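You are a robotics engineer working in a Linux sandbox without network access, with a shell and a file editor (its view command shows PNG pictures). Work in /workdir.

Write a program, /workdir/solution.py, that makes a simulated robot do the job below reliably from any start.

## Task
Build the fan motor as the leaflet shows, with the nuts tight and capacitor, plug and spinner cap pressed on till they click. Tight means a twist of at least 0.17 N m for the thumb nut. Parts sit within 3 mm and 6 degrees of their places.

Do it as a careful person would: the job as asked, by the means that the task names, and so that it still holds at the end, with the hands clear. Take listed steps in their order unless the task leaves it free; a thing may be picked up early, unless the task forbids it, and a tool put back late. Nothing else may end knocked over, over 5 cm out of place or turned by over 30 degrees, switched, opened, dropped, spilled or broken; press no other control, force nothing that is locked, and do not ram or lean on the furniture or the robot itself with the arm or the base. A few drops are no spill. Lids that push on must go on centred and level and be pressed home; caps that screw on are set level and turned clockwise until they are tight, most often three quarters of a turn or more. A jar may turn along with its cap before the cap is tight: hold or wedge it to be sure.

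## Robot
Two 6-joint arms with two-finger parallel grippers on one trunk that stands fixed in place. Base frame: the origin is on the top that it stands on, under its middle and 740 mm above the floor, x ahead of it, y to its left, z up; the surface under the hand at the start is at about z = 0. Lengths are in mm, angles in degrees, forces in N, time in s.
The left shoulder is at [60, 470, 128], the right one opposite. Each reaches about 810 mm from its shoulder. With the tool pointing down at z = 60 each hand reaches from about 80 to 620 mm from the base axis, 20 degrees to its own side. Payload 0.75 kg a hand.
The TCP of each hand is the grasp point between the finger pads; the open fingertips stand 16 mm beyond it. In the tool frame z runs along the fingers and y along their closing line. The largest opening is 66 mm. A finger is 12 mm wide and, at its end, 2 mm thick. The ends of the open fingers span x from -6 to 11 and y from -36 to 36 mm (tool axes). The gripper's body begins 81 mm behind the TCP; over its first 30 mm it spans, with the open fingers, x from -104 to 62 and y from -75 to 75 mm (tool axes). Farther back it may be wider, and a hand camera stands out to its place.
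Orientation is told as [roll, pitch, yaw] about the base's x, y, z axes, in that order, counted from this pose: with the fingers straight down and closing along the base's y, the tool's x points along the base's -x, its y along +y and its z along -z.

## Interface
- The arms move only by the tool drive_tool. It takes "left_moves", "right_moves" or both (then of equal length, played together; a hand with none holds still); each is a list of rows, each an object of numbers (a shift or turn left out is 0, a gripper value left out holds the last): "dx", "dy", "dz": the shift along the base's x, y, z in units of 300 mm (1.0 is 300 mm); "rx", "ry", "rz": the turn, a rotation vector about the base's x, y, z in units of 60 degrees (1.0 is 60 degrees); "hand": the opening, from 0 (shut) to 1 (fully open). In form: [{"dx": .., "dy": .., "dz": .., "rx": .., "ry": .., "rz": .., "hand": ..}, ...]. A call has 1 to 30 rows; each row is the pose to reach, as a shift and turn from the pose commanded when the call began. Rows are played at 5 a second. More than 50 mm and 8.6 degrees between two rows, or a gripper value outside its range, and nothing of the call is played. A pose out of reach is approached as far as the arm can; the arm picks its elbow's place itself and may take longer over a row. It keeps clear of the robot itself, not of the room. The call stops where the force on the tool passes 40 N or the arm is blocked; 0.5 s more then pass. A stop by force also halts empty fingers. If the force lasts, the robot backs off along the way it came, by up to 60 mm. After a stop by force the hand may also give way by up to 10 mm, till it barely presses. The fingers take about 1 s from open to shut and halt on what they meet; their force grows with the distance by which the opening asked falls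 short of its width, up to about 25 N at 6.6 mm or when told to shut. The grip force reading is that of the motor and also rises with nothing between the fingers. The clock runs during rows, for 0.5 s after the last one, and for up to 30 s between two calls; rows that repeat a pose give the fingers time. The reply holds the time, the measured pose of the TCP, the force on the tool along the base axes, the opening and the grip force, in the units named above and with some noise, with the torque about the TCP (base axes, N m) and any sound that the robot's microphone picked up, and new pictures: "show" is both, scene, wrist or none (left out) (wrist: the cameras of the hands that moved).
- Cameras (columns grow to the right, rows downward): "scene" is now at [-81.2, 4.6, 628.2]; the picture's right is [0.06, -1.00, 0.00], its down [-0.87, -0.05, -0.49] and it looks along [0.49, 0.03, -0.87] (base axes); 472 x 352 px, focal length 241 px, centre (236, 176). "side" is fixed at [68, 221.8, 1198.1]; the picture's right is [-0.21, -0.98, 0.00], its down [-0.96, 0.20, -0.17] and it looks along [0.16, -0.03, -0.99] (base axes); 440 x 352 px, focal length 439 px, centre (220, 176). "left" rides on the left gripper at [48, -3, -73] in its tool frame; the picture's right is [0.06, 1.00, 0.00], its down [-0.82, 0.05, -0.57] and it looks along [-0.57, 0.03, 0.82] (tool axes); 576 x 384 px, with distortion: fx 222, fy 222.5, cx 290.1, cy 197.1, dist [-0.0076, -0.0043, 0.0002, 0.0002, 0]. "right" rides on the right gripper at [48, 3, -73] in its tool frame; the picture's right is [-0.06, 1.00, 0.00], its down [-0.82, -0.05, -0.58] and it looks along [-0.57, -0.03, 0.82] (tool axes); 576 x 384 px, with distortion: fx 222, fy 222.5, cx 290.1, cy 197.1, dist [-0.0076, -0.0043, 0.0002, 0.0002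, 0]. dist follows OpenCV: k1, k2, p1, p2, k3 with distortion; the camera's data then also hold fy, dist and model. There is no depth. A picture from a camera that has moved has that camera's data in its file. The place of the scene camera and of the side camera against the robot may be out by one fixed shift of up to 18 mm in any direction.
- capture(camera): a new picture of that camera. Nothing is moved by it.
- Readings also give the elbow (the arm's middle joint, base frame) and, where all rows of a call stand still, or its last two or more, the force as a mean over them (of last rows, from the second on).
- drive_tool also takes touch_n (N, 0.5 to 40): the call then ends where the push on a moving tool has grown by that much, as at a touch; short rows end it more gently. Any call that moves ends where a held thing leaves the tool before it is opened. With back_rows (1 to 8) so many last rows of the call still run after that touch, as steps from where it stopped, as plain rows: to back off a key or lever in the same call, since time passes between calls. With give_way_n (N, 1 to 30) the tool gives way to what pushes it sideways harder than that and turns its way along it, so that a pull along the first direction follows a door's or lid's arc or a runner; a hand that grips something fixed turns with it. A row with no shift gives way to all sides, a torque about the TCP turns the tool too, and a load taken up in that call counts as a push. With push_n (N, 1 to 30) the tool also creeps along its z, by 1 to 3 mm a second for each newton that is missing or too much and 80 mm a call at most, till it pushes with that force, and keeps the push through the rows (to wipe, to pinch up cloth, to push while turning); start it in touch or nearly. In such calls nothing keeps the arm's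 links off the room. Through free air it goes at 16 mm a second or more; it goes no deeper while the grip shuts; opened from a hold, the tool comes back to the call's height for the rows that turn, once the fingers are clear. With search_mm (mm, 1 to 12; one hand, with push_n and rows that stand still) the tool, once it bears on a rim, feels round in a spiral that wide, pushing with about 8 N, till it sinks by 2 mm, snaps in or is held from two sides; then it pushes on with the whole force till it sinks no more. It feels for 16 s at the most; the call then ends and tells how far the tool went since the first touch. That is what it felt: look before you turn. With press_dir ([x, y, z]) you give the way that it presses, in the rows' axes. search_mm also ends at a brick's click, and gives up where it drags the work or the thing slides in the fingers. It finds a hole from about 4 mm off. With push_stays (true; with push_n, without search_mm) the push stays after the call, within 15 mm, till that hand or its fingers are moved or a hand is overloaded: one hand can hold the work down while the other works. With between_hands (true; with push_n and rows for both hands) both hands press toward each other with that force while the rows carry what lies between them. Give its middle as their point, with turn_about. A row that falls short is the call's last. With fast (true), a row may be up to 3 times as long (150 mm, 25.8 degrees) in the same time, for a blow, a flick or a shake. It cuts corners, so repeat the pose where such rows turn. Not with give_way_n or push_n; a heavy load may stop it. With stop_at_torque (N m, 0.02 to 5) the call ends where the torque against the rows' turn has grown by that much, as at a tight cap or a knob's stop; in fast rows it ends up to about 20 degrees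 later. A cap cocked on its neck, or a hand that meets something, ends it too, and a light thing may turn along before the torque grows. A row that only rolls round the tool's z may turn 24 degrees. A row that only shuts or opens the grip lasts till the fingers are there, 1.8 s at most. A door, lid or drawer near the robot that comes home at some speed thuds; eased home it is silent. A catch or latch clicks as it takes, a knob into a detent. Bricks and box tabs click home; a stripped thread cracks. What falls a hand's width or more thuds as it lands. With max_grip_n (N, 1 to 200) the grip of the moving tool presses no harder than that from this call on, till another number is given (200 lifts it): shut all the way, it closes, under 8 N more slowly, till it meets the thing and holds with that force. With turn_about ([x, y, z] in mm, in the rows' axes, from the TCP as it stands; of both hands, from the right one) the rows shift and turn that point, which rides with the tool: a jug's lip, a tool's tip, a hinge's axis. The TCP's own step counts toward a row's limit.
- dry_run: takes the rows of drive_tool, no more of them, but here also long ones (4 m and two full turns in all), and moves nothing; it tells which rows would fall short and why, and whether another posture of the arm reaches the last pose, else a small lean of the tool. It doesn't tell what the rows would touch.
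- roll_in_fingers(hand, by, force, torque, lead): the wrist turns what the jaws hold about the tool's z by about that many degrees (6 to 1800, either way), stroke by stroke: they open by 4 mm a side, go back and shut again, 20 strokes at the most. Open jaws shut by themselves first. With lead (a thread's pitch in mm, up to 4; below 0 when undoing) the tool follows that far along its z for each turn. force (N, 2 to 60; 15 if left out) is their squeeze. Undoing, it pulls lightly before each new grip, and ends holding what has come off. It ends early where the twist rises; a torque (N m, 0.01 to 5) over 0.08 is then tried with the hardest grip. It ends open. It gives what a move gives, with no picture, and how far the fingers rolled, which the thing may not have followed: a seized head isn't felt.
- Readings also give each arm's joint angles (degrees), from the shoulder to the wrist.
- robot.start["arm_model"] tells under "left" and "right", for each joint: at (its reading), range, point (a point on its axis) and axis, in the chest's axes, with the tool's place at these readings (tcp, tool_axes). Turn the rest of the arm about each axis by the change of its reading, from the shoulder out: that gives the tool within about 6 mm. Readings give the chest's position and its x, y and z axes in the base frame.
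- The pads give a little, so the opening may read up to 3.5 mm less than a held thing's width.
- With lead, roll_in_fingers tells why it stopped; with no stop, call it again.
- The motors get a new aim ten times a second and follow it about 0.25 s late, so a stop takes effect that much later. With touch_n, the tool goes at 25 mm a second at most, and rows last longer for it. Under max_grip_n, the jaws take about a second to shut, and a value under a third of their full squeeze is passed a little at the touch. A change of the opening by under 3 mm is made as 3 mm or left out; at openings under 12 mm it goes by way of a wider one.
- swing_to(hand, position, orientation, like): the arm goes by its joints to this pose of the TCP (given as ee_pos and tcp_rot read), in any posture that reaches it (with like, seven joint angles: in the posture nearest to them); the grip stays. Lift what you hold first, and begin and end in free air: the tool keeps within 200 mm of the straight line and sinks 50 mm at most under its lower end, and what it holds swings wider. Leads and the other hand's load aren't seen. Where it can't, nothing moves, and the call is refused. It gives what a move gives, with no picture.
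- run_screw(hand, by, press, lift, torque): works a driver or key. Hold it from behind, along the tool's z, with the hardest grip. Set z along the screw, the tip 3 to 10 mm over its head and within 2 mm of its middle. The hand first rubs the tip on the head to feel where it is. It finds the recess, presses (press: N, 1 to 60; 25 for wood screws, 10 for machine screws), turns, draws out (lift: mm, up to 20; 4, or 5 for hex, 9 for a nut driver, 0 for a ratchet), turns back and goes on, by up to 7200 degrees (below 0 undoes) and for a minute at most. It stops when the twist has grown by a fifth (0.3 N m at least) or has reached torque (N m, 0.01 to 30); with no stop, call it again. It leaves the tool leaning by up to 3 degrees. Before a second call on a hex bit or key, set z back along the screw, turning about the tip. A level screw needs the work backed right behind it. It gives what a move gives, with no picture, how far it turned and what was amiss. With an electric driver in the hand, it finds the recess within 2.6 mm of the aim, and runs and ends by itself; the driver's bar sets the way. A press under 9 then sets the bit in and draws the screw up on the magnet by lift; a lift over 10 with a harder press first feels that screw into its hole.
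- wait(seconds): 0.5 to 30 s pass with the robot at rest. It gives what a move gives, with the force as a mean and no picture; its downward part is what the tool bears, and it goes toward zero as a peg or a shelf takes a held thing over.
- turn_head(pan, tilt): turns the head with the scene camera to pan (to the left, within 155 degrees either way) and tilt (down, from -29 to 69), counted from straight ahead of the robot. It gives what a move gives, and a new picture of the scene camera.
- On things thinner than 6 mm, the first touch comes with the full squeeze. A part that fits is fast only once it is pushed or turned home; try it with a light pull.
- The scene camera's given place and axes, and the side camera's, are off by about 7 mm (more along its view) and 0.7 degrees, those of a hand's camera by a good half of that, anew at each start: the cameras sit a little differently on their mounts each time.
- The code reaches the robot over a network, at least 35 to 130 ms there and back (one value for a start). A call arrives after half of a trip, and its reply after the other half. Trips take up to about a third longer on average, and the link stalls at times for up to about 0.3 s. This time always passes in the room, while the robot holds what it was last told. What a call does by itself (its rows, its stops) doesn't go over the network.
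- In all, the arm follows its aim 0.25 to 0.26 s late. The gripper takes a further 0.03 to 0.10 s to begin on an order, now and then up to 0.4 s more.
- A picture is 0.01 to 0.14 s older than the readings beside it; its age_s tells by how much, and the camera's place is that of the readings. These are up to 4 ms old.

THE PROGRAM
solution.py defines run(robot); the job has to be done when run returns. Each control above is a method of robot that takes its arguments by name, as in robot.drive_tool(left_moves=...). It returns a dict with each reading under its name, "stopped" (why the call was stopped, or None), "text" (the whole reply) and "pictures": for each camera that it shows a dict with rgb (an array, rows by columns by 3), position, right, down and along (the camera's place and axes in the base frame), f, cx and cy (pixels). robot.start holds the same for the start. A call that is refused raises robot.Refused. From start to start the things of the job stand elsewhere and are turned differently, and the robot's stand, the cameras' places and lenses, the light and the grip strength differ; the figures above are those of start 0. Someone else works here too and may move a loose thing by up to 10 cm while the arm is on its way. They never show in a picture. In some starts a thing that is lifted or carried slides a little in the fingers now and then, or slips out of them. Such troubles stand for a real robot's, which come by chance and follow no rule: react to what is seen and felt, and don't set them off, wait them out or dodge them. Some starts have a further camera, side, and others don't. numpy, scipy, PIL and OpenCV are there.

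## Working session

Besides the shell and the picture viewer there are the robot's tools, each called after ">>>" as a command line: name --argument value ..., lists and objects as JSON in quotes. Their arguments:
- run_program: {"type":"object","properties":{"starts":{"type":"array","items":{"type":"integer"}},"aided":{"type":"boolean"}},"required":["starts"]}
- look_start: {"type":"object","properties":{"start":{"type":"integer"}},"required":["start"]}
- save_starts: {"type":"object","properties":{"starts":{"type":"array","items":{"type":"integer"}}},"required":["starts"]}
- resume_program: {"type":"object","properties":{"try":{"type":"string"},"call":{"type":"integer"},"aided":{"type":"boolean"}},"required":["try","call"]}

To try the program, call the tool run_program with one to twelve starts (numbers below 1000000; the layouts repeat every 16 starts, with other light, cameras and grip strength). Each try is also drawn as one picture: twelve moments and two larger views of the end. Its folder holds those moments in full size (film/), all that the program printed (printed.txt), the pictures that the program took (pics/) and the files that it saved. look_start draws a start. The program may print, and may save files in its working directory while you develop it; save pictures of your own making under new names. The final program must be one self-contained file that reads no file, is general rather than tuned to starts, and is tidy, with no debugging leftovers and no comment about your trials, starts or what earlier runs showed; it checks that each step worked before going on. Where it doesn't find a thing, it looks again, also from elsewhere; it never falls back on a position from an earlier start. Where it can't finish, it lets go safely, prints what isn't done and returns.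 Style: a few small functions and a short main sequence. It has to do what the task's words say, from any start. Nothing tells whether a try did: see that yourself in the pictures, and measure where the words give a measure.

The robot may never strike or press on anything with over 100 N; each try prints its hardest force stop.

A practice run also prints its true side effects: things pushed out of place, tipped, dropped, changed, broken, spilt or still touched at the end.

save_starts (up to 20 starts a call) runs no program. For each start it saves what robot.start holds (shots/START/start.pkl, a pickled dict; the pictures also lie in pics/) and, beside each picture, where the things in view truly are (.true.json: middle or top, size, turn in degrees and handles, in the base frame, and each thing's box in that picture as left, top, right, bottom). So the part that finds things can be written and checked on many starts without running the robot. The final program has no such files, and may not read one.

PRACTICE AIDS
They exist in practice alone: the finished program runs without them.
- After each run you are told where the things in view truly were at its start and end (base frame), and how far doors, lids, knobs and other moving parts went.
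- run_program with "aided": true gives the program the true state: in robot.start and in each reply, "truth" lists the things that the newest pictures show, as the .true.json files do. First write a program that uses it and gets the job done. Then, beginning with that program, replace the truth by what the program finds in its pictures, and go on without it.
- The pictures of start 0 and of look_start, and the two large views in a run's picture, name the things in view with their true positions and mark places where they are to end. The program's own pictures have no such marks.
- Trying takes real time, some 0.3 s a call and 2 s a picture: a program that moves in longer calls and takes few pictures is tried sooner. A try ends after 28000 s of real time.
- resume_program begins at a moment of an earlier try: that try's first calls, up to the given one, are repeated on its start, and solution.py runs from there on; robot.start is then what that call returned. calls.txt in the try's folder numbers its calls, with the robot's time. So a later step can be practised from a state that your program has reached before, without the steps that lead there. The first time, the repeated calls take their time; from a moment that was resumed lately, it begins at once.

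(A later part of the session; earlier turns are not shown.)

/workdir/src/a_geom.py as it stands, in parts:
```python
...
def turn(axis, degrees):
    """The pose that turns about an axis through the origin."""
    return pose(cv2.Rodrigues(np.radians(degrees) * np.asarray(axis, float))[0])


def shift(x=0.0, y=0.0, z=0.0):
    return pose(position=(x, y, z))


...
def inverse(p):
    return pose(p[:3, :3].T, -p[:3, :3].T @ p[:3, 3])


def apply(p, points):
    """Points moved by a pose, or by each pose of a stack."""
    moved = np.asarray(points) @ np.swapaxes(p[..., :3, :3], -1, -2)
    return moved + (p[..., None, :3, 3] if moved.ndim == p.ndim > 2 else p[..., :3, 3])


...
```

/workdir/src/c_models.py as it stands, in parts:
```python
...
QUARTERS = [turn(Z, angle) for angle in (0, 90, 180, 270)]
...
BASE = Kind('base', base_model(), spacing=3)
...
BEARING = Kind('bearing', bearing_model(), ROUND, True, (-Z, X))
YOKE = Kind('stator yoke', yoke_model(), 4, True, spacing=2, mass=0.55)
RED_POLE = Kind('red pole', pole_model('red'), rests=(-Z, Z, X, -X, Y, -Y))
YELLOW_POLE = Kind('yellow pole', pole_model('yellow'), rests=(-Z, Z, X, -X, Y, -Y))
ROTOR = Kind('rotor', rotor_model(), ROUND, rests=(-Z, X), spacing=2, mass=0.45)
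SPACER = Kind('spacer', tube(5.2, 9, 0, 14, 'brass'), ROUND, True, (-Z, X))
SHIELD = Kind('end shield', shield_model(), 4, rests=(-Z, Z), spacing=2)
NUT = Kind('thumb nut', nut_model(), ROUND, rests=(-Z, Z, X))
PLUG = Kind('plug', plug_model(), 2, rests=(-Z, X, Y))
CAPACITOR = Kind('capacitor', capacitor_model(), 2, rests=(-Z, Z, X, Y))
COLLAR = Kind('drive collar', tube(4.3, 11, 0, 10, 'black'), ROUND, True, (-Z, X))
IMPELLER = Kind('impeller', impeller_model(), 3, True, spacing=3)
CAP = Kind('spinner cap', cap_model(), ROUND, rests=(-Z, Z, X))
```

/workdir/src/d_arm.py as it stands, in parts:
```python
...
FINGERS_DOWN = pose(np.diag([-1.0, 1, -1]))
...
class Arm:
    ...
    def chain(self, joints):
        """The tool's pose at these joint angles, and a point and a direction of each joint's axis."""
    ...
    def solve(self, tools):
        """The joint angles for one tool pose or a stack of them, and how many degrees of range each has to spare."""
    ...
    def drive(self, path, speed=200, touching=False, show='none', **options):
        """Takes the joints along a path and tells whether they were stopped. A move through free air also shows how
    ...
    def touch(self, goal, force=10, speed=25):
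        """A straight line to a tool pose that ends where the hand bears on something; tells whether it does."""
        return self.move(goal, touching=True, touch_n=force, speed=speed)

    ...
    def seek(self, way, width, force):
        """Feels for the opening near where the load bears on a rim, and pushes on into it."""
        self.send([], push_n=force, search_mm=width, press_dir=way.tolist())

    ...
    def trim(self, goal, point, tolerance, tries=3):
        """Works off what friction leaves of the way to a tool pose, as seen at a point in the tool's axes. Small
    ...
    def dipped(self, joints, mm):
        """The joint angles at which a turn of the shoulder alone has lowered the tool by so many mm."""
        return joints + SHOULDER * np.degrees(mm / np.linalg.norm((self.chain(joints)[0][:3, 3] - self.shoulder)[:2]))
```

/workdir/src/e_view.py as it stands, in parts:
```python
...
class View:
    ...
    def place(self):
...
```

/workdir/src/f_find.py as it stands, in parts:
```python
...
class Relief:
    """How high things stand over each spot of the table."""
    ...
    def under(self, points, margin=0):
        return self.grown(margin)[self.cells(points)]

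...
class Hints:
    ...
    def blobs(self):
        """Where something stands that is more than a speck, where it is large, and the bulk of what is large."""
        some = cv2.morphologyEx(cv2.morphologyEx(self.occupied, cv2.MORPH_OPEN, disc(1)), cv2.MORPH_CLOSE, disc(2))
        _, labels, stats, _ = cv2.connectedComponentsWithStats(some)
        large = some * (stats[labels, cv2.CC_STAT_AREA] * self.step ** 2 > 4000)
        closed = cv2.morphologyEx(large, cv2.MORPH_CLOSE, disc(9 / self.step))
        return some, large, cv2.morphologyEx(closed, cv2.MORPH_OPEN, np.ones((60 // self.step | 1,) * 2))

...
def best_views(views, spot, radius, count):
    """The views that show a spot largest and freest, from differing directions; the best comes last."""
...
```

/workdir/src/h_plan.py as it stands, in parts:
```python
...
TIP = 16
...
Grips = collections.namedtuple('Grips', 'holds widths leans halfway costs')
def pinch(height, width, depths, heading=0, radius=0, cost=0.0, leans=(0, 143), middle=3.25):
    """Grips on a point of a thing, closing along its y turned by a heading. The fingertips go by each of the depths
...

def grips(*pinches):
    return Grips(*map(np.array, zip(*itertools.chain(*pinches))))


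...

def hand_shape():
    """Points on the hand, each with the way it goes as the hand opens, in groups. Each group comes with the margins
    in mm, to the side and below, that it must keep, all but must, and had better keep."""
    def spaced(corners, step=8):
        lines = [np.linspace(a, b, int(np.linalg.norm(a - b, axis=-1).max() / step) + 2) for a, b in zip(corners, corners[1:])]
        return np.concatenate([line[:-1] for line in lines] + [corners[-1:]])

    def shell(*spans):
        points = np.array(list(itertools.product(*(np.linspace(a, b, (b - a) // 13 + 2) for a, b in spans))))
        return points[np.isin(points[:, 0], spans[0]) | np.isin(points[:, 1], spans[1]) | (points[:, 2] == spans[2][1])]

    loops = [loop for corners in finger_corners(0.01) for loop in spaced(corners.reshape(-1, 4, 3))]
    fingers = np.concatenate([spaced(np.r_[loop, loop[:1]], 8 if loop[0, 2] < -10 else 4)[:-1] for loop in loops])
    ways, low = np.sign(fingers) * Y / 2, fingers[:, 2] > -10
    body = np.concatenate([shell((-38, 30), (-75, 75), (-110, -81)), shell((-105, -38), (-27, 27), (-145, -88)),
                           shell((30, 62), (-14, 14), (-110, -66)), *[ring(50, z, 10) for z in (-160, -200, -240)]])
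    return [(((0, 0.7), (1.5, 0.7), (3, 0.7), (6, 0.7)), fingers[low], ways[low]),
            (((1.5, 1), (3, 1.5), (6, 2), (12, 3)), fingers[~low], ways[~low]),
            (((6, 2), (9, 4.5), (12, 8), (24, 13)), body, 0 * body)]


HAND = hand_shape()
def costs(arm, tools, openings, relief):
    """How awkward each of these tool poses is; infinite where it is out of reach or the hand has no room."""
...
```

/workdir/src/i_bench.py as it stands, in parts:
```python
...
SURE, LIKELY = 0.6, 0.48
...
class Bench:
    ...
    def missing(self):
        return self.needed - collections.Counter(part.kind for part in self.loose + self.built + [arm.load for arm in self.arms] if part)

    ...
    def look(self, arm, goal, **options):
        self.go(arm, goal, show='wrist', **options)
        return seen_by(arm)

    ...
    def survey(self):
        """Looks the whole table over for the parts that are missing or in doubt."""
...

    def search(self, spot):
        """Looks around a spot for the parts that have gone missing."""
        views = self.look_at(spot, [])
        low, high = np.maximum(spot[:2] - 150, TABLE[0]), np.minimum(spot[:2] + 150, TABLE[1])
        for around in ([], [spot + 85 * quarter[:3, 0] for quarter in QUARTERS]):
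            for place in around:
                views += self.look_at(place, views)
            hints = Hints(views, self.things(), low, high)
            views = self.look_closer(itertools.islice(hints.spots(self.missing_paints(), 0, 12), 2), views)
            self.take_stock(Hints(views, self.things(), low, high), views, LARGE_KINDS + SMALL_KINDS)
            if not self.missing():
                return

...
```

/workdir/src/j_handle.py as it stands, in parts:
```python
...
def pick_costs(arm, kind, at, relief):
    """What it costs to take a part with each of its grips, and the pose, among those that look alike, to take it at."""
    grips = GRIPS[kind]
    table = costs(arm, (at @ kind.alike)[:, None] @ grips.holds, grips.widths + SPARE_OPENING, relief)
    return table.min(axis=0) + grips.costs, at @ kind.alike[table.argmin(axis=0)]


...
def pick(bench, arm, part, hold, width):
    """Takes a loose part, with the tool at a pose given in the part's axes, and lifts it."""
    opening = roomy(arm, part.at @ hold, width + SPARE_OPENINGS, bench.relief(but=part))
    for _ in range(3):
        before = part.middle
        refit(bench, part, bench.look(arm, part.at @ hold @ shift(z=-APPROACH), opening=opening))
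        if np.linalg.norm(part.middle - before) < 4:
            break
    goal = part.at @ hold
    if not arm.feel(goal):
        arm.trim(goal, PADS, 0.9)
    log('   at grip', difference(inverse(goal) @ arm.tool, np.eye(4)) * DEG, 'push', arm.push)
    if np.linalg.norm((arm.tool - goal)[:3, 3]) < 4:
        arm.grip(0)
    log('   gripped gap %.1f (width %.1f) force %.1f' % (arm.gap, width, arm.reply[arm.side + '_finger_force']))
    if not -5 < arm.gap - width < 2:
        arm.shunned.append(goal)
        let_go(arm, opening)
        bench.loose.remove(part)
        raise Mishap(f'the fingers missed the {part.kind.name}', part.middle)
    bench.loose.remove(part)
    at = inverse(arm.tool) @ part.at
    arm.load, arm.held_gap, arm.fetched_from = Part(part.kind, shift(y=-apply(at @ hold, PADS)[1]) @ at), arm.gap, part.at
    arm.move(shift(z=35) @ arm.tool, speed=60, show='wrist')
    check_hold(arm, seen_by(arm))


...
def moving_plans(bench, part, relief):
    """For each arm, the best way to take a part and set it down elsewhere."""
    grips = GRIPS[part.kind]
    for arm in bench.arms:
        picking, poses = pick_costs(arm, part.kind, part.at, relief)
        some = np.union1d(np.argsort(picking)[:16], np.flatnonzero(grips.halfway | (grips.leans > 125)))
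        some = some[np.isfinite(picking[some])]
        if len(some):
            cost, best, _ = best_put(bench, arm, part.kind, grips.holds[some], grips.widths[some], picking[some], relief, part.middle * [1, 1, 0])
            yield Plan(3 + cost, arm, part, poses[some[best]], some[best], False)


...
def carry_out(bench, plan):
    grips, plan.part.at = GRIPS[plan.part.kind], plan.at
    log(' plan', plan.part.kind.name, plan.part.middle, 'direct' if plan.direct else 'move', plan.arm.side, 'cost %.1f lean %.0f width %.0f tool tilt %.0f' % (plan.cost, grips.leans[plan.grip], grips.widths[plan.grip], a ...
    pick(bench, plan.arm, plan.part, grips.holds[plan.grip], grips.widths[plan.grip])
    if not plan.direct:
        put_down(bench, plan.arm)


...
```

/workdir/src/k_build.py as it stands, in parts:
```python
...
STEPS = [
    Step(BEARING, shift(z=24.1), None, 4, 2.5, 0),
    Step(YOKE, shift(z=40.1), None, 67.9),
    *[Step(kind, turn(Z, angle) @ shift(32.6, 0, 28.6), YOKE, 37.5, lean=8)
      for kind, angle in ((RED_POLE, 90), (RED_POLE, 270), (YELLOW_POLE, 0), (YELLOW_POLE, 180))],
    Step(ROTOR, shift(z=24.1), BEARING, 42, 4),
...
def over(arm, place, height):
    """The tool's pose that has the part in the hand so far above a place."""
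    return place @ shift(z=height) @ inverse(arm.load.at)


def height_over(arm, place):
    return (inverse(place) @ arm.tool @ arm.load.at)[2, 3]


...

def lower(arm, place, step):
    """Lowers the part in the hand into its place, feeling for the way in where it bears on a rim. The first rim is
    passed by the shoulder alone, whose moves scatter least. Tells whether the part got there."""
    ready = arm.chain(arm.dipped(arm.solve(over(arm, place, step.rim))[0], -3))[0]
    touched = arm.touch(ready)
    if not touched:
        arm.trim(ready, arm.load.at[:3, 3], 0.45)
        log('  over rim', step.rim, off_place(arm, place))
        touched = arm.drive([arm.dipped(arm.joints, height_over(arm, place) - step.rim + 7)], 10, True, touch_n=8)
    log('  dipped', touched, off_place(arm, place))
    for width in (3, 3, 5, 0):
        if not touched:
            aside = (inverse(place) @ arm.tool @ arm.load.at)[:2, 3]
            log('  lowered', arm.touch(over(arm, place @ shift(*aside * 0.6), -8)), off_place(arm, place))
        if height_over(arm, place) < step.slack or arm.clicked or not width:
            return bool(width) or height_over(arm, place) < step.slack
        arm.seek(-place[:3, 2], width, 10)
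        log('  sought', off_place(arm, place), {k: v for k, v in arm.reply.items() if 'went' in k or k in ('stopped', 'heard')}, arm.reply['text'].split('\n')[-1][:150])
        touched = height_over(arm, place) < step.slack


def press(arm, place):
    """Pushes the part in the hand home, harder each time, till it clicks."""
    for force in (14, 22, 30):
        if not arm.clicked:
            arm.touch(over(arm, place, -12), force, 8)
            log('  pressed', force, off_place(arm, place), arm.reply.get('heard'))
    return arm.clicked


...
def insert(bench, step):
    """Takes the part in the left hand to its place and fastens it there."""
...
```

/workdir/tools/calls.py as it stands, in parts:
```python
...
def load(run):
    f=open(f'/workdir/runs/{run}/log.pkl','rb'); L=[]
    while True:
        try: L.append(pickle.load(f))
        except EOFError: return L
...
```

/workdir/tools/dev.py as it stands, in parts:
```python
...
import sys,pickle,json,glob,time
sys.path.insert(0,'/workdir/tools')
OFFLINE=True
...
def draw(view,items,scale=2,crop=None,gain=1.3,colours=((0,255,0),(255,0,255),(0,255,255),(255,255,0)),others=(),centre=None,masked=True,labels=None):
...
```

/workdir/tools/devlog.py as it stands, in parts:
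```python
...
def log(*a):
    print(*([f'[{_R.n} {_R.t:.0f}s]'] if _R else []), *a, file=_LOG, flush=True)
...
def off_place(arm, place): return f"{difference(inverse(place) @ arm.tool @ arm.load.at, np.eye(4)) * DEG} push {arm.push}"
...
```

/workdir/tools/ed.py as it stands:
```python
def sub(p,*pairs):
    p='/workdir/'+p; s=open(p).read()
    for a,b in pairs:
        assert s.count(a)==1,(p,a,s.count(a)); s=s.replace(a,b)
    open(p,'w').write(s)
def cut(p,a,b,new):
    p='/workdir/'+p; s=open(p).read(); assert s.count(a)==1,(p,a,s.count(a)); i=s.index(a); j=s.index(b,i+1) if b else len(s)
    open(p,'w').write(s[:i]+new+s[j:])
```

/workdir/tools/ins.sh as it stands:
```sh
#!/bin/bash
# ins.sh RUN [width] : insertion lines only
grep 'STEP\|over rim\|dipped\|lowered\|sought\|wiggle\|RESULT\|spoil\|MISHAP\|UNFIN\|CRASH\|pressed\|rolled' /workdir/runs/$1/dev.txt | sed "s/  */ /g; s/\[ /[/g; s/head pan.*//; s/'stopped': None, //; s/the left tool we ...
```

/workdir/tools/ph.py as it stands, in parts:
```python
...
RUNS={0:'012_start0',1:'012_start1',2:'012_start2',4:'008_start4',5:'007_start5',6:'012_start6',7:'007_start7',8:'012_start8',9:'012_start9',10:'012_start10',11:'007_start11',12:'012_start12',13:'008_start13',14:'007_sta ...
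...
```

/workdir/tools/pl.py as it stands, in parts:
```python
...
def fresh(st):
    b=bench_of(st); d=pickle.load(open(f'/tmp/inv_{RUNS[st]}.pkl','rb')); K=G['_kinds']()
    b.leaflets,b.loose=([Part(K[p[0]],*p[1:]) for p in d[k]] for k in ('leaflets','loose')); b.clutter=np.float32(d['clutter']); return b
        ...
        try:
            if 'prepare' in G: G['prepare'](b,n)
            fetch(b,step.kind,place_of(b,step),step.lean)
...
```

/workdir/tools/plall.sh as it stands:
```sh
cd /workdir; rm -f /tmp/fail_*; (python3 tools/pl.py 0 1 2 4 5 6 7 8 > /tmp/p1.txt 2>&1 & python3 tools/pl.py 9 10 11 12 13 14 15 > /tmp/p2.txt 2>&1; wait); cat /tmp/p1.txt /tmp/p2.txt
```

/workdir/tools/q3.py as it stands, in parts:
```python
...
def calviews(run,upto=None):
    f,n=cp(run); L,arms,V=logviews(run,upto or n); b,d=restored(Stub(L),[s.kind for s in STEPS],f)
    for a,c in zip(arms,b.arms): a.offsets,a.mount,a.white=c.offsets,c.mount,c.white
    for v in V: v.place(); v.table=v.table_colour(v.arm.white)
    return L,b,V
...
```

View /workdir/view/a.png

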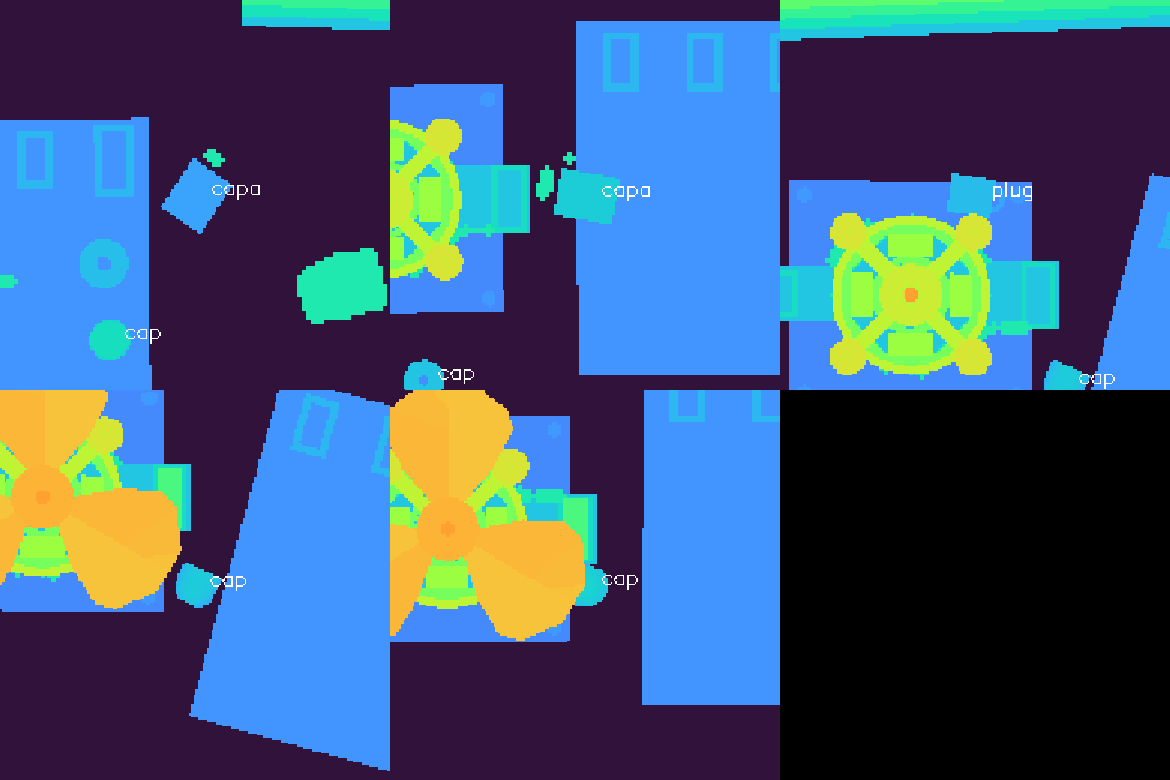

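```bash
cd /workdir; python3 - <<'EOF'
import sys; sys.path.insert(0,'/workdir/tools')
from ed import *
cut('src/h_plan.py','def grips(','def hand_shape(','''def endwise(length, depth):
    """Grips on both ends of a thing that lies on its side."""
    return [(turn(Z, angle) @ shift(z=length / 2) @ turn(X, 90) @ half @ FINGERS_DOWN @ shift(-3.25, 0, depth - TIP), length, 90, False, 2.0)
            for angle in range(0, 360, 15) for half in QUARTERS[::2]]


def grips(*pinches):
    return Grips(*map(np.array, zip(*itertools.chain(*pinches))))


POLE_GRIPS = grips(pinch(44.5, 13.2, (3,), 90), pinch(44.5, 27.6, (3, -1), cost=0.5), endwise(51, 3))
GRIPS = {
    BEARING: grips(pinch(6.5, 30, (1.6,), leans=(0, 30)), pinch(5, 30, (2.5, 1), leans=(35, 90)), endwise(9, 3)),
    YOKE: grips(pinch(17, 27.2, (8,), -45, 53.6, leans=(0, 30))),
    RED_POLE: POLE_GRIPS,
    YELLOW_POLE: POLE_GRIPS,
    ROTOR: grips(pinch(128, 8, (8,), leans=(0, 30)), pinch(34, 41.6, (6,), cost=1, leans=(45, 90))),
    SPACER: grips(pinch(7, 18, (3, 1)), endwise(14, 4)),
    SHIELD: grips(pinch(32, 39.8, (6,), leans=(0, 15))),
    NUT: grips(pinch(9.5, 23, (3.5, 1), middle=1), endwise(14.6, 4)),
    PLUG: grips(pinch(20, 24, (4, 1, -1.5), 90), pinch(20, 11.6, (4,), cost=0.3), endwise(35.5, 3)),
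    CAPACITOR: grips(pinch(21, 38, (5, 2, 0), 90), pinch(21, 15.6, (5,), cost=0.3), endwise(30, 4)),
    COLLAR: grips(pinch(5.5, 22, (2.8, 1)), endwise(10, 4)),
    IMPELLER: grips(pinch(22, 40.6, (3.5,), -105, leans=(0, 15))),
    CAP: grips(pinch(8, 26, (4, 1)), endwise(23, 5)),
}


''')
sub('src/j_handle.py',("if not -5 < arm.gap - width < 2:","if not 0.82 * width - 4 < arm.gap < width + 2:"),
("some = np.union1d(np.argsort(picking)[:16], np.flatnonzero(grips.halfway | (grips.leans > 125)))","some = np.union1d(np.argsort(picking)[:40], np.flatnonzero(grips.halfway | (grips.leans > 125)))"))
sub('src/f_find.py',("""        large = some * (stats[labels, cv2.CC_STAT_AREA] * self.step ** 2 > 4000)
""","""        some, large = (some * (stats[labels, cv2.CC_STAT_AREA] * self.step ** 2 > area) for area in (450, 4000))
"""))
open('/workdir/src/k_build.py','a').write('''

def prepare(bench, number):
    """Before a step, moves away the parts that the motor would be in the way of by the time they are needed."""
    base = bench.fixed[BASE]
    for part in [part for part in bench.loose if np.linalg.norm((part.middle - base[:3, 3])[:2]) < 170 and part.kind.radius < 40]:
        needed = max(n for n, step in enumerate(STEPS) if step.kind is part.kind)
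        relief = bench.relief(but=part)
        reliefs = [relief, Relief([(step.kind, base @ step.place) for step in STEPS[number:needed]], relief.heights)]
        now, later = (min(pick_costs(arm, part.kind, part.at, heights)[0].min() for arm in bench.arms) for heights in reliefs)
        if later > now + 3.5:
            plan = min(moving_plans(bench, part, relief), key=lambda plan: plan.cost)
            if np.isfinite(plan.cost):
                carry_out(bench, plan)
''')
EOF
sed -i "s/if 'prepare' in G:/if n in (0,17):/" tools/pl.py
bash tools/invall.sh > /tmp/invall.txt 2>&1; cut -d' ' -f7- /tmp/invall.txt | sed 's/||.*//' | cut -c1-170; (bash tools/plall.sh > /tmp/pl.txt 2>&1 &)
```

```text
[21084.  7325.] 012_start0 45s n=18 minq=0.66 MISS red pole [172 -84 26] t0 
[22737.  7058.] 012_start1 31s n=19 minq=0.61 POSE impeller [341 508 13] t0 got [340 512 17] t1 q1.00 
[25475.  8650.] 012_start2 34s n=18 minq=0.62 MISS red pole [138 231 14] t90 
[21309.  5765.] 012_start6 30s n=18 minq=0.56 MISS red pole [ 501 -124 26] t0; POSE impeller [357 550 13] t0 got [334 546 17] t1 q1.00 
[21420.  6507.] 012_start8 26s n=19 minq=0.69 
[23448.  7255.] 012_start9 26s n=19 minq=0.69 
[23193.  8770.] 012_start10 22s n=19 minq=0.59 MISS yellow pole [ 459 -270 26] t0 
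[21314.  8618.] 012_start12 20s n=19 minq=0.68 
[22627. 10205.] 008_start4 58s n=19 minq=0.50 MISS red pole [ 476 -192 26] t0 
[19157. 11502.] 007_start5 46s n=19 minq=0.51 
[23492.  6748.] 007_start7 39s n=18 minq=0.65 MISS red pole [ 176 -234 26] t0 
[21060.  6404.] 007_start11 36s n=19 minq=0.52 
[23154.  8142.] 008_start13 21s n=19 minq=0.65 
[22234.  3126.] 007_start14 19s n=19 minq=0.65 
[20848. 14943.] 007_start15 24s n=19 minq=0.62 
[23395.  7442.] 011_start9 25s n=19 minq=0.55 
```

```bash
cd /workdir; for r in 012_start1 012_start9 012_start12; do echo == $r; bash tools/ins.sh $r 125 | grep -v rolled; done; grep -h ' hold ' runs/012_start*/dev.txt | sed 's/  */ /g' | awk '{print $4,$5}' | sort | uniq -c | head -30
```

```text
== 012_start1
[80 353s] STEP 1 stator yoke cpu 78
[89 405s] spoiled by [-1.17 0.27]
[93 410s] over rim 67.9 [0.27 -0.35 70.13 -0.08 -0.35 0.15] push -5.6
[95 412s] dipped False [0.35 -0.5 62. 0.68 0.03 0.13] push -5.7
[97 417s] lowered True [0.54 -0.07 0.28 -0.05 -0.07 0.14] push -2.2
[99 420s] RESULT stator yoke True tight q 0.64 [-0.77 0.09 0.11 0.06 -0.03 -0.01] free q 0.64 [-0.78 0.09 0.12 0.06 -0.02 -0.
[99 420s] STEP 2 red pole cpu 80
[107 445s] spoiled by [0.22 1.18]
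[111 450s] over rim 37.5 [0.26 0.06 40.08 -0.06 0.25 0.15] push -2.1
[113 452s] dipped False [0.22 0.69 32.09 0.66 -0.43 0.23] push -0.2
[115 454s] lowered True [-0.2 0.43 25.47 0.26 0.06 0.1 ] push -2.2
[116 464s] sought [0.56 -2.15 3.16 1.33 -2.4 0.12] push -0.1 {'stopped': 'SANK', 'went': [3.8, -1.8, -22.5]} SANK
[118 466s] lowered False [-1.42 -3.49 -0.2 -0.63 0.86 0.01] push 0.8
[120 469s] RESULT red pole True tight q 0.67 [-0.79 -0.52 -0.09 0.2 -0.69 -0.04] free q 0.68 [-0.81 -0.96 -0.91 -0.01 -0.68 -
[120 469s] STEP 3 red pole cpu 86
[152 549s] spoiled by [1.2 0.06]
[156 554s] over rim 37.5 [0.22 -0.02 40.05 0.34 -0.29 -0.26] push -1.8
[158 556s] dipped False [-1. -0.69 32.2 -0.29 0.59 -0.27] push -1.2
[160 560s] lowered True [-0.96 -1.16 -0.63 0.01 -0.13 0.01] push -1.1
[162 563s] RESULT red pole True tight q 0.66 [0.28 -0.11 -0.17 0.39 -0.53 -0.34] free q 0.66 [0.34 -0.32 -1.04 0.53 -0.57 -0.
[162 563s] STEP 4 yellow pole cpu 96
[171 593s] spoiled by [0.54 -1.07]
[176 598s] over rim 37.5 [-0.39 -0.89 40.3 -0.34 0.53 0.03] push -0.9
[178 601s] dipped False [-1.17 -0.46 29.54 0.64 1.46 0.05] push -1.6
[180 603s] lowered True [-1.37 0.52 27.84 0.64 1.26 0.13] push -1.8
[181 611s] sought [0.14 -0.81 9.33 0.14 0.26 0.24] push -1.4 {'stopped': 'SANK', 'went': [-1.1, 0.3, -17.3]} SANK
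[183 613s] lowered True [0.34 -0.92 8.22 -0.05 0.05 0.23] push -1.2
[184 627s] sought [0.11 -0.76 0.97 -0.38 0.35 0.9 ] push 2.7 {'stopped': 'SANK', 'went': [0.1, 0.4, -6.8]} SANK
[186 630s] RESULT yellow pole True tight q 0.62 [0.24 -1.01 0. 0.63 -1.07 -0.62] free q 0.65 [0.63 -1.03 -0.03 0.65 -1.55 -1.
[186 630s] STEP 5 yellow pole cpu 101
[217 716s] spoiled by [-0.95 -0.74]
[221 721s] over rim 37.5 [-0.83 0.31 40.36 -0.04 0.24 -0.09] push -1.8
[223 723s] dipped False [-1.59 0.18 33.1 -0.73 0.01 -0.09] push 0.1
[225 726s] lowered True [-1.85 -0.28 26.27 -0.43 0.12 0.18] push -1.4
[226 736s] sought [-8.64 3.58 -0.81 -0.41 -0.41 0.02] push 6.0 {'stopped': 'SANK', 'went': [6.3, -2.6, -26.7]} SANK
[228 739s] RESULT yellow pole True tight q 0.49 [-4.55 1.07 0. -1.3 -1.9 0.6 ] free q 0.54 [-7.44 -0.61 0.3 -3.13 1.32 0.34] 
== 012_start9
[86 360s] STEP 1 stator yoke cpu 75
[97 414s] spoiled by [-1.37 0.61]
[102 420s] over rim 67.9 [0.36 0.47 69.68 -0.19 -0.34 -0.1 ] push -7.2
[104 422s] dipped False [0.46 0.13 67.49 -0.05 -0.05 -0.09] push -0.5
[106 427s] lowered True [1.41 -0.45 1.06 -0.52 -0.43 0.19] push 2.6
[108 430s] RESULT stator yoke True tight q 0.59 [-0.43 0.14 0.57 0.07 0.23 0.22] free q 0.59 [-0.41 0.16 0.65 0.07 0.17 0.23]
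[108 430s] STEP 9 end shield cpu 78
[118 454s] spoiled by [-1.47 -0.31]
[121 459s] over rim 41.9 [0.25 -0.28 44.38 -0.43 -0.25 -0.07] push -1.2
[123 462s] dipped False [1.21 0.04 35.9 0.47 0.14 -0.15] push -0.8
[125 465s] lowered True [1.19 0.09 0.2 -0. 0.1 -0.03] push -3.2
[127 468s] RESULT end shield True tight q 0.89 [0.07 -0.44 0.31 0.22 -0.29 0.04] free q 0.89 [0.07 -0.43 0.33 0.23 -0.28 0.04
[127 468s] STEP 10 thumb nut cpu 81
[142 508s] MISHAP the thumb nut is no longer where it was
[192 623s] MISHAP the thumb nut could not be brought within reach
[241 718s] MISHAP the thumb nut could not be brought within reach
[241 718s] STEP 11 thumb nut cpu 133
[288 810s] MISHAP the thumb nut could not be brought within reach
[332 899s] MISHAP the thumb nut could not be brought within reach
[385 995s] MISHAP the thumb nut could not be brought within reach
== 012_start12
[82 351s] STEP 15 capacitor cpu 81
[82 351s] UNFINISHED the hand has no room to take the capacitor
[82 351s] STEP 14 plug cpu 81
[134 495s] MISHAP the plug could not be brought within reach
[184 593s] MISHAP the plug could not be brought within reach
[236 693s] MISHAP the plug could not be brought within reach
[236 693s] STEP 0 bearing cpu 153
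[269 784s] over rim 2 [0.65 -0.23 4.44 -0.14 -0.12 -0.13] push 0.5
[271 786s] dipped True [1.33 -1.03 3.96 -0.24 -0.22 -0.12] push 0.9
[272 795s] sought [1.39 -12.06 3.47 -1.42 -1.58 1.07] push 13.0 {'went': [-2.2, -8.7, -0.6]} 
[274 798s] lowered True [-0.36 -12.07 -0.27 -1.06 -0.74 0.25] push 1.2
[276 801s] RESULT bearing True tight q 0.14 [-0.42 -3.82 0.07 0.86 0.17 0.01] free q 0.67 [-0.17 -10.43 -2.2 7.14 -4.75 -1.49
[276 801s] STEP 1 stator yoke cpu 164
[288 828s] over rim 67.9 [-0.19 -0.12 70.65 -0.09 -0.28 0.07] push -7.6
[290 831s] dipped False [-0.28 -0.57 63.29 0.57 0.32 0.06] push -4.7
[292 836s] lowered True [0.1 -0.29 0.76 -0.19 -0.15 0.06] push -6.4
[294 838s] RESULT stator yoke True tight q 0.70 [-0.49 0.17 -0.02 0.29 -0.03 0.02] free q 0.69 [-0.49 0.17 -0.02 0.29 -0.02 0
     20 bearing gap
     14 capacitor gap
      5 drive collar
      8 end shield
      2 impeller gap
     24 plug gap
      6 red pole
      9 rotor gap
      6 spacer gap
     12 spinner cap
      9 stator yoke
     48 thumb nut
      6 yellow pole
```

```bash
cd /workdir; sleep 200; cat /tmp/pl.txt /tmp/p1.txt /tmp/p2.txt | sort -n | uniq | sed 's/|yoke 0.[0-9]//; s/|shie 0.[0-9]//; s/ 0\.[0-9]\b/ ./g'
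```

```text
0 36s |bear l4.8/15>U .|pole .|pole **no red pole is known**|pole .|pole r4.5>U .|roto r4.7>U .|spac 3.1/15|bear r4.0>U .|nut .|nut .|nut l3.6/15>U .|nut l4.5/30>U .|plug r12.3/98>L l5.5/52>U .|capa r6.9/45>U ./8|coll r4.8/8>U .|impe .|cap r4.3>U .
1 45s |bear .|pole .|pole r4.8>U .|pole .|pole r4.5>U .|roto r4.3>U .|spac r4.1>U .|bear .|nut .|nut r3.8>U .|nut r3.8>U .|nut r4.5/15>U .|plug l6.1/52>U ./8|capa r11.9/90>L r4.6/52>U ./8|coll 1.4/8|impe .|cap r4.1/8>U .
2 44s |bear .|pole 2.2/8|pole **no red pole is known**|pole r5.5>U .|pole r5.2>U .|roto r5.1>U .|spac .|bear l5.1/30>U .|nut r5.8/15>U .|nut r5.2/8>U .|nut l4.5/15>U .|nut r6.6/38>U .|plug l13.7/98>L l5.3/52>U ./8|capa r8.8/52>U ./8|coll .|impe .|cap r6.0/15>U .
4 35s |bear .|pole .|pole r13.9/90>L r5.7/45>U .|pole .|pole r4.2>U .|roto r4.6>U .|spac .|bear r4.3>U .|nut .|nut r4.8/15>U .|nut r3.9>U .|nut r5.5/45>U .|plug r5.7/52>U .|capa r6.0/52>U ./8|coll .|impe .|cap .
5 42s |bear l11.9/98>L .|pole .|pole r5.5>U .|pole r5.0>U .|pole r5.5/15>U .|roto ./8|spac 2.6/8|bear l5.2/22>U .|nut .|nut .|nut r3.7>U .|nut r4.6/8>U .|plug r7.3/52>U ./8|capa l4.5/45>U .|coll l5.5/52>U .|impe .|cap r3.6/8>U .
6 34s |bear 1.3|pole r5.0>U .|pole **no red pole is known**|pole .|pole ./8|roto r5.4>U .|spac r5.8/8>U .|bear 1.6|nut .|nut r4.2>U .|nut r4.0>U .|nut l6.3/8>U .|plug l10.3/98>L r5.4/52>U .|capa r5.7/38>U ./8|coll 1.7/15|impe .|cap .
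9 45s |bear l12.7/90>L .|pole .|pole .|pole .|pole r12.3/90>L r5.2/45>U .|roto r4.2>U .|spac l4.9/38>U .|bear .|nut r3.6>U .|nut r4.4>U .|nut r4.2>U .|nut r4.3>U .|plug **no room to take**|capa r4.9/52>U ./8|coll r4.7>U .|impe .|cap l4.4/38>U .
10 62s |bear .|pole .|pole 1.2/8|pole r5.5/22>U .|pole r4.5>U .|roto r4.9>U .|spac r3.9>U .|bear r4.9/8>U .|nut r4.3>U .|nut r4.0>U .|nut l3.6/15>U .|nut r5.8/52>U .|plug r13.1/120>L r5.2/45>U .|capa r12.4/90>L r5.3/38>U .|coll .|impe .|cap r4.9/8>U .
11 54s |bear r4.4>U .|pole .|pole r4.6>U .|pole .|pole .|roto r5.9/45>U .|spac .|bear r4.0>U .|nut .|nut r3.7>U .|nut r4.0>U .|nut r3.5>U .|plug r11.8/90>L l5.1/38>U .|capa l10.1/90>L l4.3/45>U ./8|coll .|impe .|cap l10.2/128>L l4.8/52>U .
12 54s |bear l11.6/98>L 1.0|pole .|pole r12.7/90>L l5.9/60>U .|pole .|pole r4.3>U .|roto r5.3>U ./8|spac .|bear r4.7>U .|nut .|nut .|nut r3.7>U .|nut r4.4>U .|plug l4.9/45>U ./8|capa l13.0/112>L l4.7/45>U .|coll r4.1>U .|impe .|cap r4.1>U .
```

```bash
cd /workdir; cat > /tmp/c.py <<'EOF'
import sys; sys.path.insert(0,'/workdir/tools')
from pl import *
b=fresh(9); p=[p for p in b.loose if p.kind is PLUG][0]; B=b.fixed[BASE]; print(inverse(B)@p.at)
rel=b.relief(but=p); g=GRIPS[PLUG]; tools=((p.at@PLUG.alike)[:,None]@g.holds); W=np.tile(g.widths,2); Ln=np.tile(g.leans,2); tools=tools.reshape(-1,4,4)
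ok=np.isfinite(costs(b.left,tools,W+10,Relief([])))
for t,w,l in zip(tools[ok],W[ok],Ln[ok]):
    out=[]
    for margins,points,ways in HAND:
        s=apply(t,points+ways*(w+10)); d=rel.under(s,margins[0][0])+margins[0][1]-s[:,2]; out.append((int((d>0).sum()),apply(inverse(B),s[d.argmax()]).round().tolist() if d.max()>0 else ''))
    if sum(o[0] for o in out)<12: print(w,l,(inverse(B)@t)[:3,2],out)
L,b2,V=calviews(RUNS[9]); cv2.imwrite('/workdir/view/a.png',np.hstack([draw(v,[(PLUG,p.at)],3.5,120,masked=False) for v in best_views(V,p.middle,20,3)]))
EOF
python3 /tmp/c.py; cat /tmp/p1.txt /tmp/p2.txt | sort -n | uniq | sed 's/|yoke 0.[0-9]//; s/|shie 0.[0-9]//; s/ 0\.[0-9]\b/ ./g' | grep '^7\|^8\|^13\|^14\|^15'
```

```text
[[ -0.99  -0.    -0.15  68.35]
 [  0.15   0.    -0.99 -26.01]
 [  0.    -1.    -0.    15.43]
 [  0.     0.     0.     1.  ]]
35.5 90.0 [-0.  0. -1.] [(4, [67.0, -69.0, 12.0]), (0, ''), (4, [47.0, -41.0, 109.0])]
35.5 90.0 [-0.  0. -1.] [(4, [67.0, -69.0, 12.0]), (0, ''), (6, [39.0, -44.0, 94.0])]
35.5 90.0 [ 0.25 -0.04 -0.97] [(2, [64.0, -68.0, 13.0]), (3, [49.0, -15.0, 41.0]), (4, [38.0, 36.0, 102.0])]
35.5 90.0 [-0.26  0.04 -0.97] [(3, [66.0, -68.0, 11.0]), (0, ''), (0, '')]
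35.5 90.0 [-0.26  0.04 -0.97] [(3, [66.0, -68.0, 11.0]), (0, ''), (3, [50.0, -46.0, 101.0])]
35.5 90.0 [-0.26  0.04 -0.97] [(3, [66.0, -68.0, 11.0]), (0, ''), (0, '')]
35.5 90.0 [-0.26  0.04 -0.97] [(3, [66.0, -68.0, 11.0]), (0, ''), (3, [50.0, -46.0, 101.0])]
35.5 90.0 [-0.  0. -1.] [(4, [67.0, -69.0, 12.0]), (0, ''), (4, [47.0, -41.0, 109.0])]
35.5 90.0 [-0.  0. -1.] [(4, [67.0, -69.0, 12.0]), (0, ''), (6, [39.0, -44.0, 94.0])]
35.5 90.0 [ 0.25 -0.04 -0.97] [(2, [64.0, -68.0, 13.0]), (3, [49.0, -15.0, 41.0]), (4, [38.0, 36.0, 102.0])]
13 37s |bear r5.1/8>U .|pole .|pole r4.9>U .|pole .|pole r5.0>U .|roto r5.5>U 1.0/8|spac r4.7>U .|bear r4.6>U .|nut .|nut 1.5|nut r4.1>U .|nut r4.0>U .|plug r7.2/52>U .|capa r12.9/90>L r5.1/52>U ./8|coll 2.0/15|impe .|cap .
```

View /workdir/view/a.png

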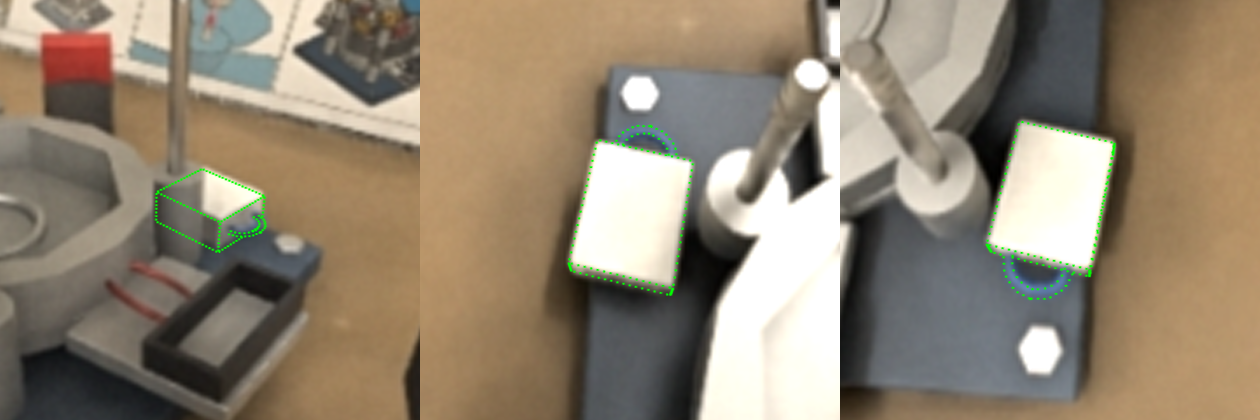

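```bash
cd /workdir; cat /tmp/p1.txt /tmp/p2.txt | sort -n | uniq | sed 's/|yoke 0.[0-9]//; s/|shie 0.[0-9]//; s/ 0\.[0-9]\b/ ./g' | grep '^7\|^8\|^14\|^15'; python3 - <<'EOF'
import sys; sys.path.insert(0,'/workdir/tools')
from ed import *
sub('src/h_plan.py',("endwise(35.5, 3)","endwise(35.5, 2.2)"),("(((0, 0.7), (1.5, 0.7)","(((0, -1.2), (1.5, 0.7)"))
sub('src/i_bench.py',("""    def search(self, spot):""","""    def take_inventory(self):
        \"\"\"Surveys the table till all parts are known, as one may be moved meanwhile; doubtful ones get another look.\"\"\"
        for _ in range(3):
            self.survey()
            for part in [part for part in self.loose if part.quality < SURE]:
                self.loose.remove(part)
                self.search(part.middle * [1, 1, 0])
            log('INVENTORY', len(self.loose), 'missing', [kind.name for kind in self.missing()])
            if not self.missing():
                return

    def search(self, spot):"""))
cut('src/k_build.py','def lower(','def press(','''def dip(arm, place, step):
    """Lowers the part in the hand past the first rim by the shoulder alone, whose moves scatter least. Tells
    whether it came to bear on something."""
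    ready = arm.chain(arm.dipped(arm.solve(over(arm, place, step.rim))[0], -3))[0]
    if arm.touch(ready):
        return True
    arm.trim(ready, arm.load.at[:3, 3], 0.45)
    log('  over rim', step.rim, off_place(arm, place))
    return arm.drive([arm.dipped(arm.joints, height_over(arm, place) - step.rim + 7)], 10, True, touch_n=8)


def lower(arm, place, step):
    """Lowers the part in the hand into its place, feeling for the way in where it bears on a rim. Tells whether
    the part got there."""
    touched = dip(arm, place, step)
    log('  dipped', touched, off_place(arm, place))
    for width in (3, 3, 5, 0):
        if not touched:
            aside = (inverse(place) @ arm.tool @ arm.load.at)[:2, 3]
            log('  lowered', arm.touch(over(arm, place @ shift(*aside * 0.6), -8)), off_place(arm, place))
        if height_over(arm, place) < step.slack or arm.clicked or not width:
            return bool(width) or height_over(arm, place) < step.slack
        arm.seek(-place[:3, 2], width, 10)
        log('  sought', off_place(arm, place), {k: v for k, v in arm.reply.items() if 'went' in k or k in ('stopped', 'heard')}, arm.reply['text'].split('\\n')[-1][:150])
        touched = height_over(arm, place) < step.slack


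''')
EOF
python3 tools/pl.py 9 | sed 's/ 0\.[0-9]\b/ ./g'; grep -n "def \|^class " tools/fake.py | head -40; cat tools/dry.py
```

```text
7 58s |bear .|pole 1.2|pole **no red pole is known**|pole r5.2>U .|pole r4.7>U .|roto l11.3/90>L r5.8/52>U .|spac 1.5/15|bear r3.9>U .|nut .|nut r4.4/15>U .|nut r4.6>U .|nut r4.0>U .|plug l9.4/90>L l4.8/45>U .|capa l10.0/90>L l4.9/38>U .|coll l5.3/38>U .|impe .|cap r4.8/8>U .
9 50s |bear l12.7/90>L l18.6/90>L .|yoke .|pole .|pole .|pole .|pole r12.3/90>L r5.2/45>U .|roto r4.2>U .|spac l4.9/38>U .|bear .|shie .|nut r3.6>U .|nut r4.4>U .|nut r4.2>U .|nut r4.3>U .|plug l4.6/52>U .|capa r4.9/52>U .|coll r4.7>U .|impe .|cap l4.4/38>U .
3:class Refused(Exception): pass
5:def render(cam,things,tool,gap):
21:class Fake:
23:    def __init__(s,start=0,things=(),G=None):
26:    def picture(s,h):
29:    def out(s,show=None):
34:    def grip(s,h,gap):
41:    def drive_tool(s,show=None,**kw):
55:    def capture(s,camera): return dict(pictures=s.picture(camera))
56:    def __getattr__(s,name): return lambda **k:s.out()
from fake import *
import dev
st=int(sys.argv[2]) if len(sys.argv)>2 else 0
K=dev._kinds(); B,P=pickle.load(open('/workdir/view/cal1.pkl','rb'))[st][1]
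things=[(BASE,B),(BOARD,P)]+[(K[n],at) for n,at,q,ok in pickle.load(open(f'/workdir/view/gt{st}.pkl','rb'))]
things.append((Solid(box(0,4,-210,210,0,300,'white'),50),B@shift(175)@turn(Y,15)))
os.makedirs(f'/tmp/dry{st}',exist_ok=True); src=open(sys.argv[1]).read(); os.chdir(f'/tmp/dry{st}'); dev._LOG=open('dev.txt','w'); exec(compile(src,sys.argv[1],'exec'),vars(dev)); r=Fake(st,things)
if os.environ.get('PROF'):
    import cProfile,pstats; pr=cProfile.Profile(); pr.runcall(dev.run,r); pstats.Stats(pr).sort_stats('cumtime').print_stats(40)
else: dev.run(r)
print('calls',r.n,'pics',r.pics,'t',r.t)
```

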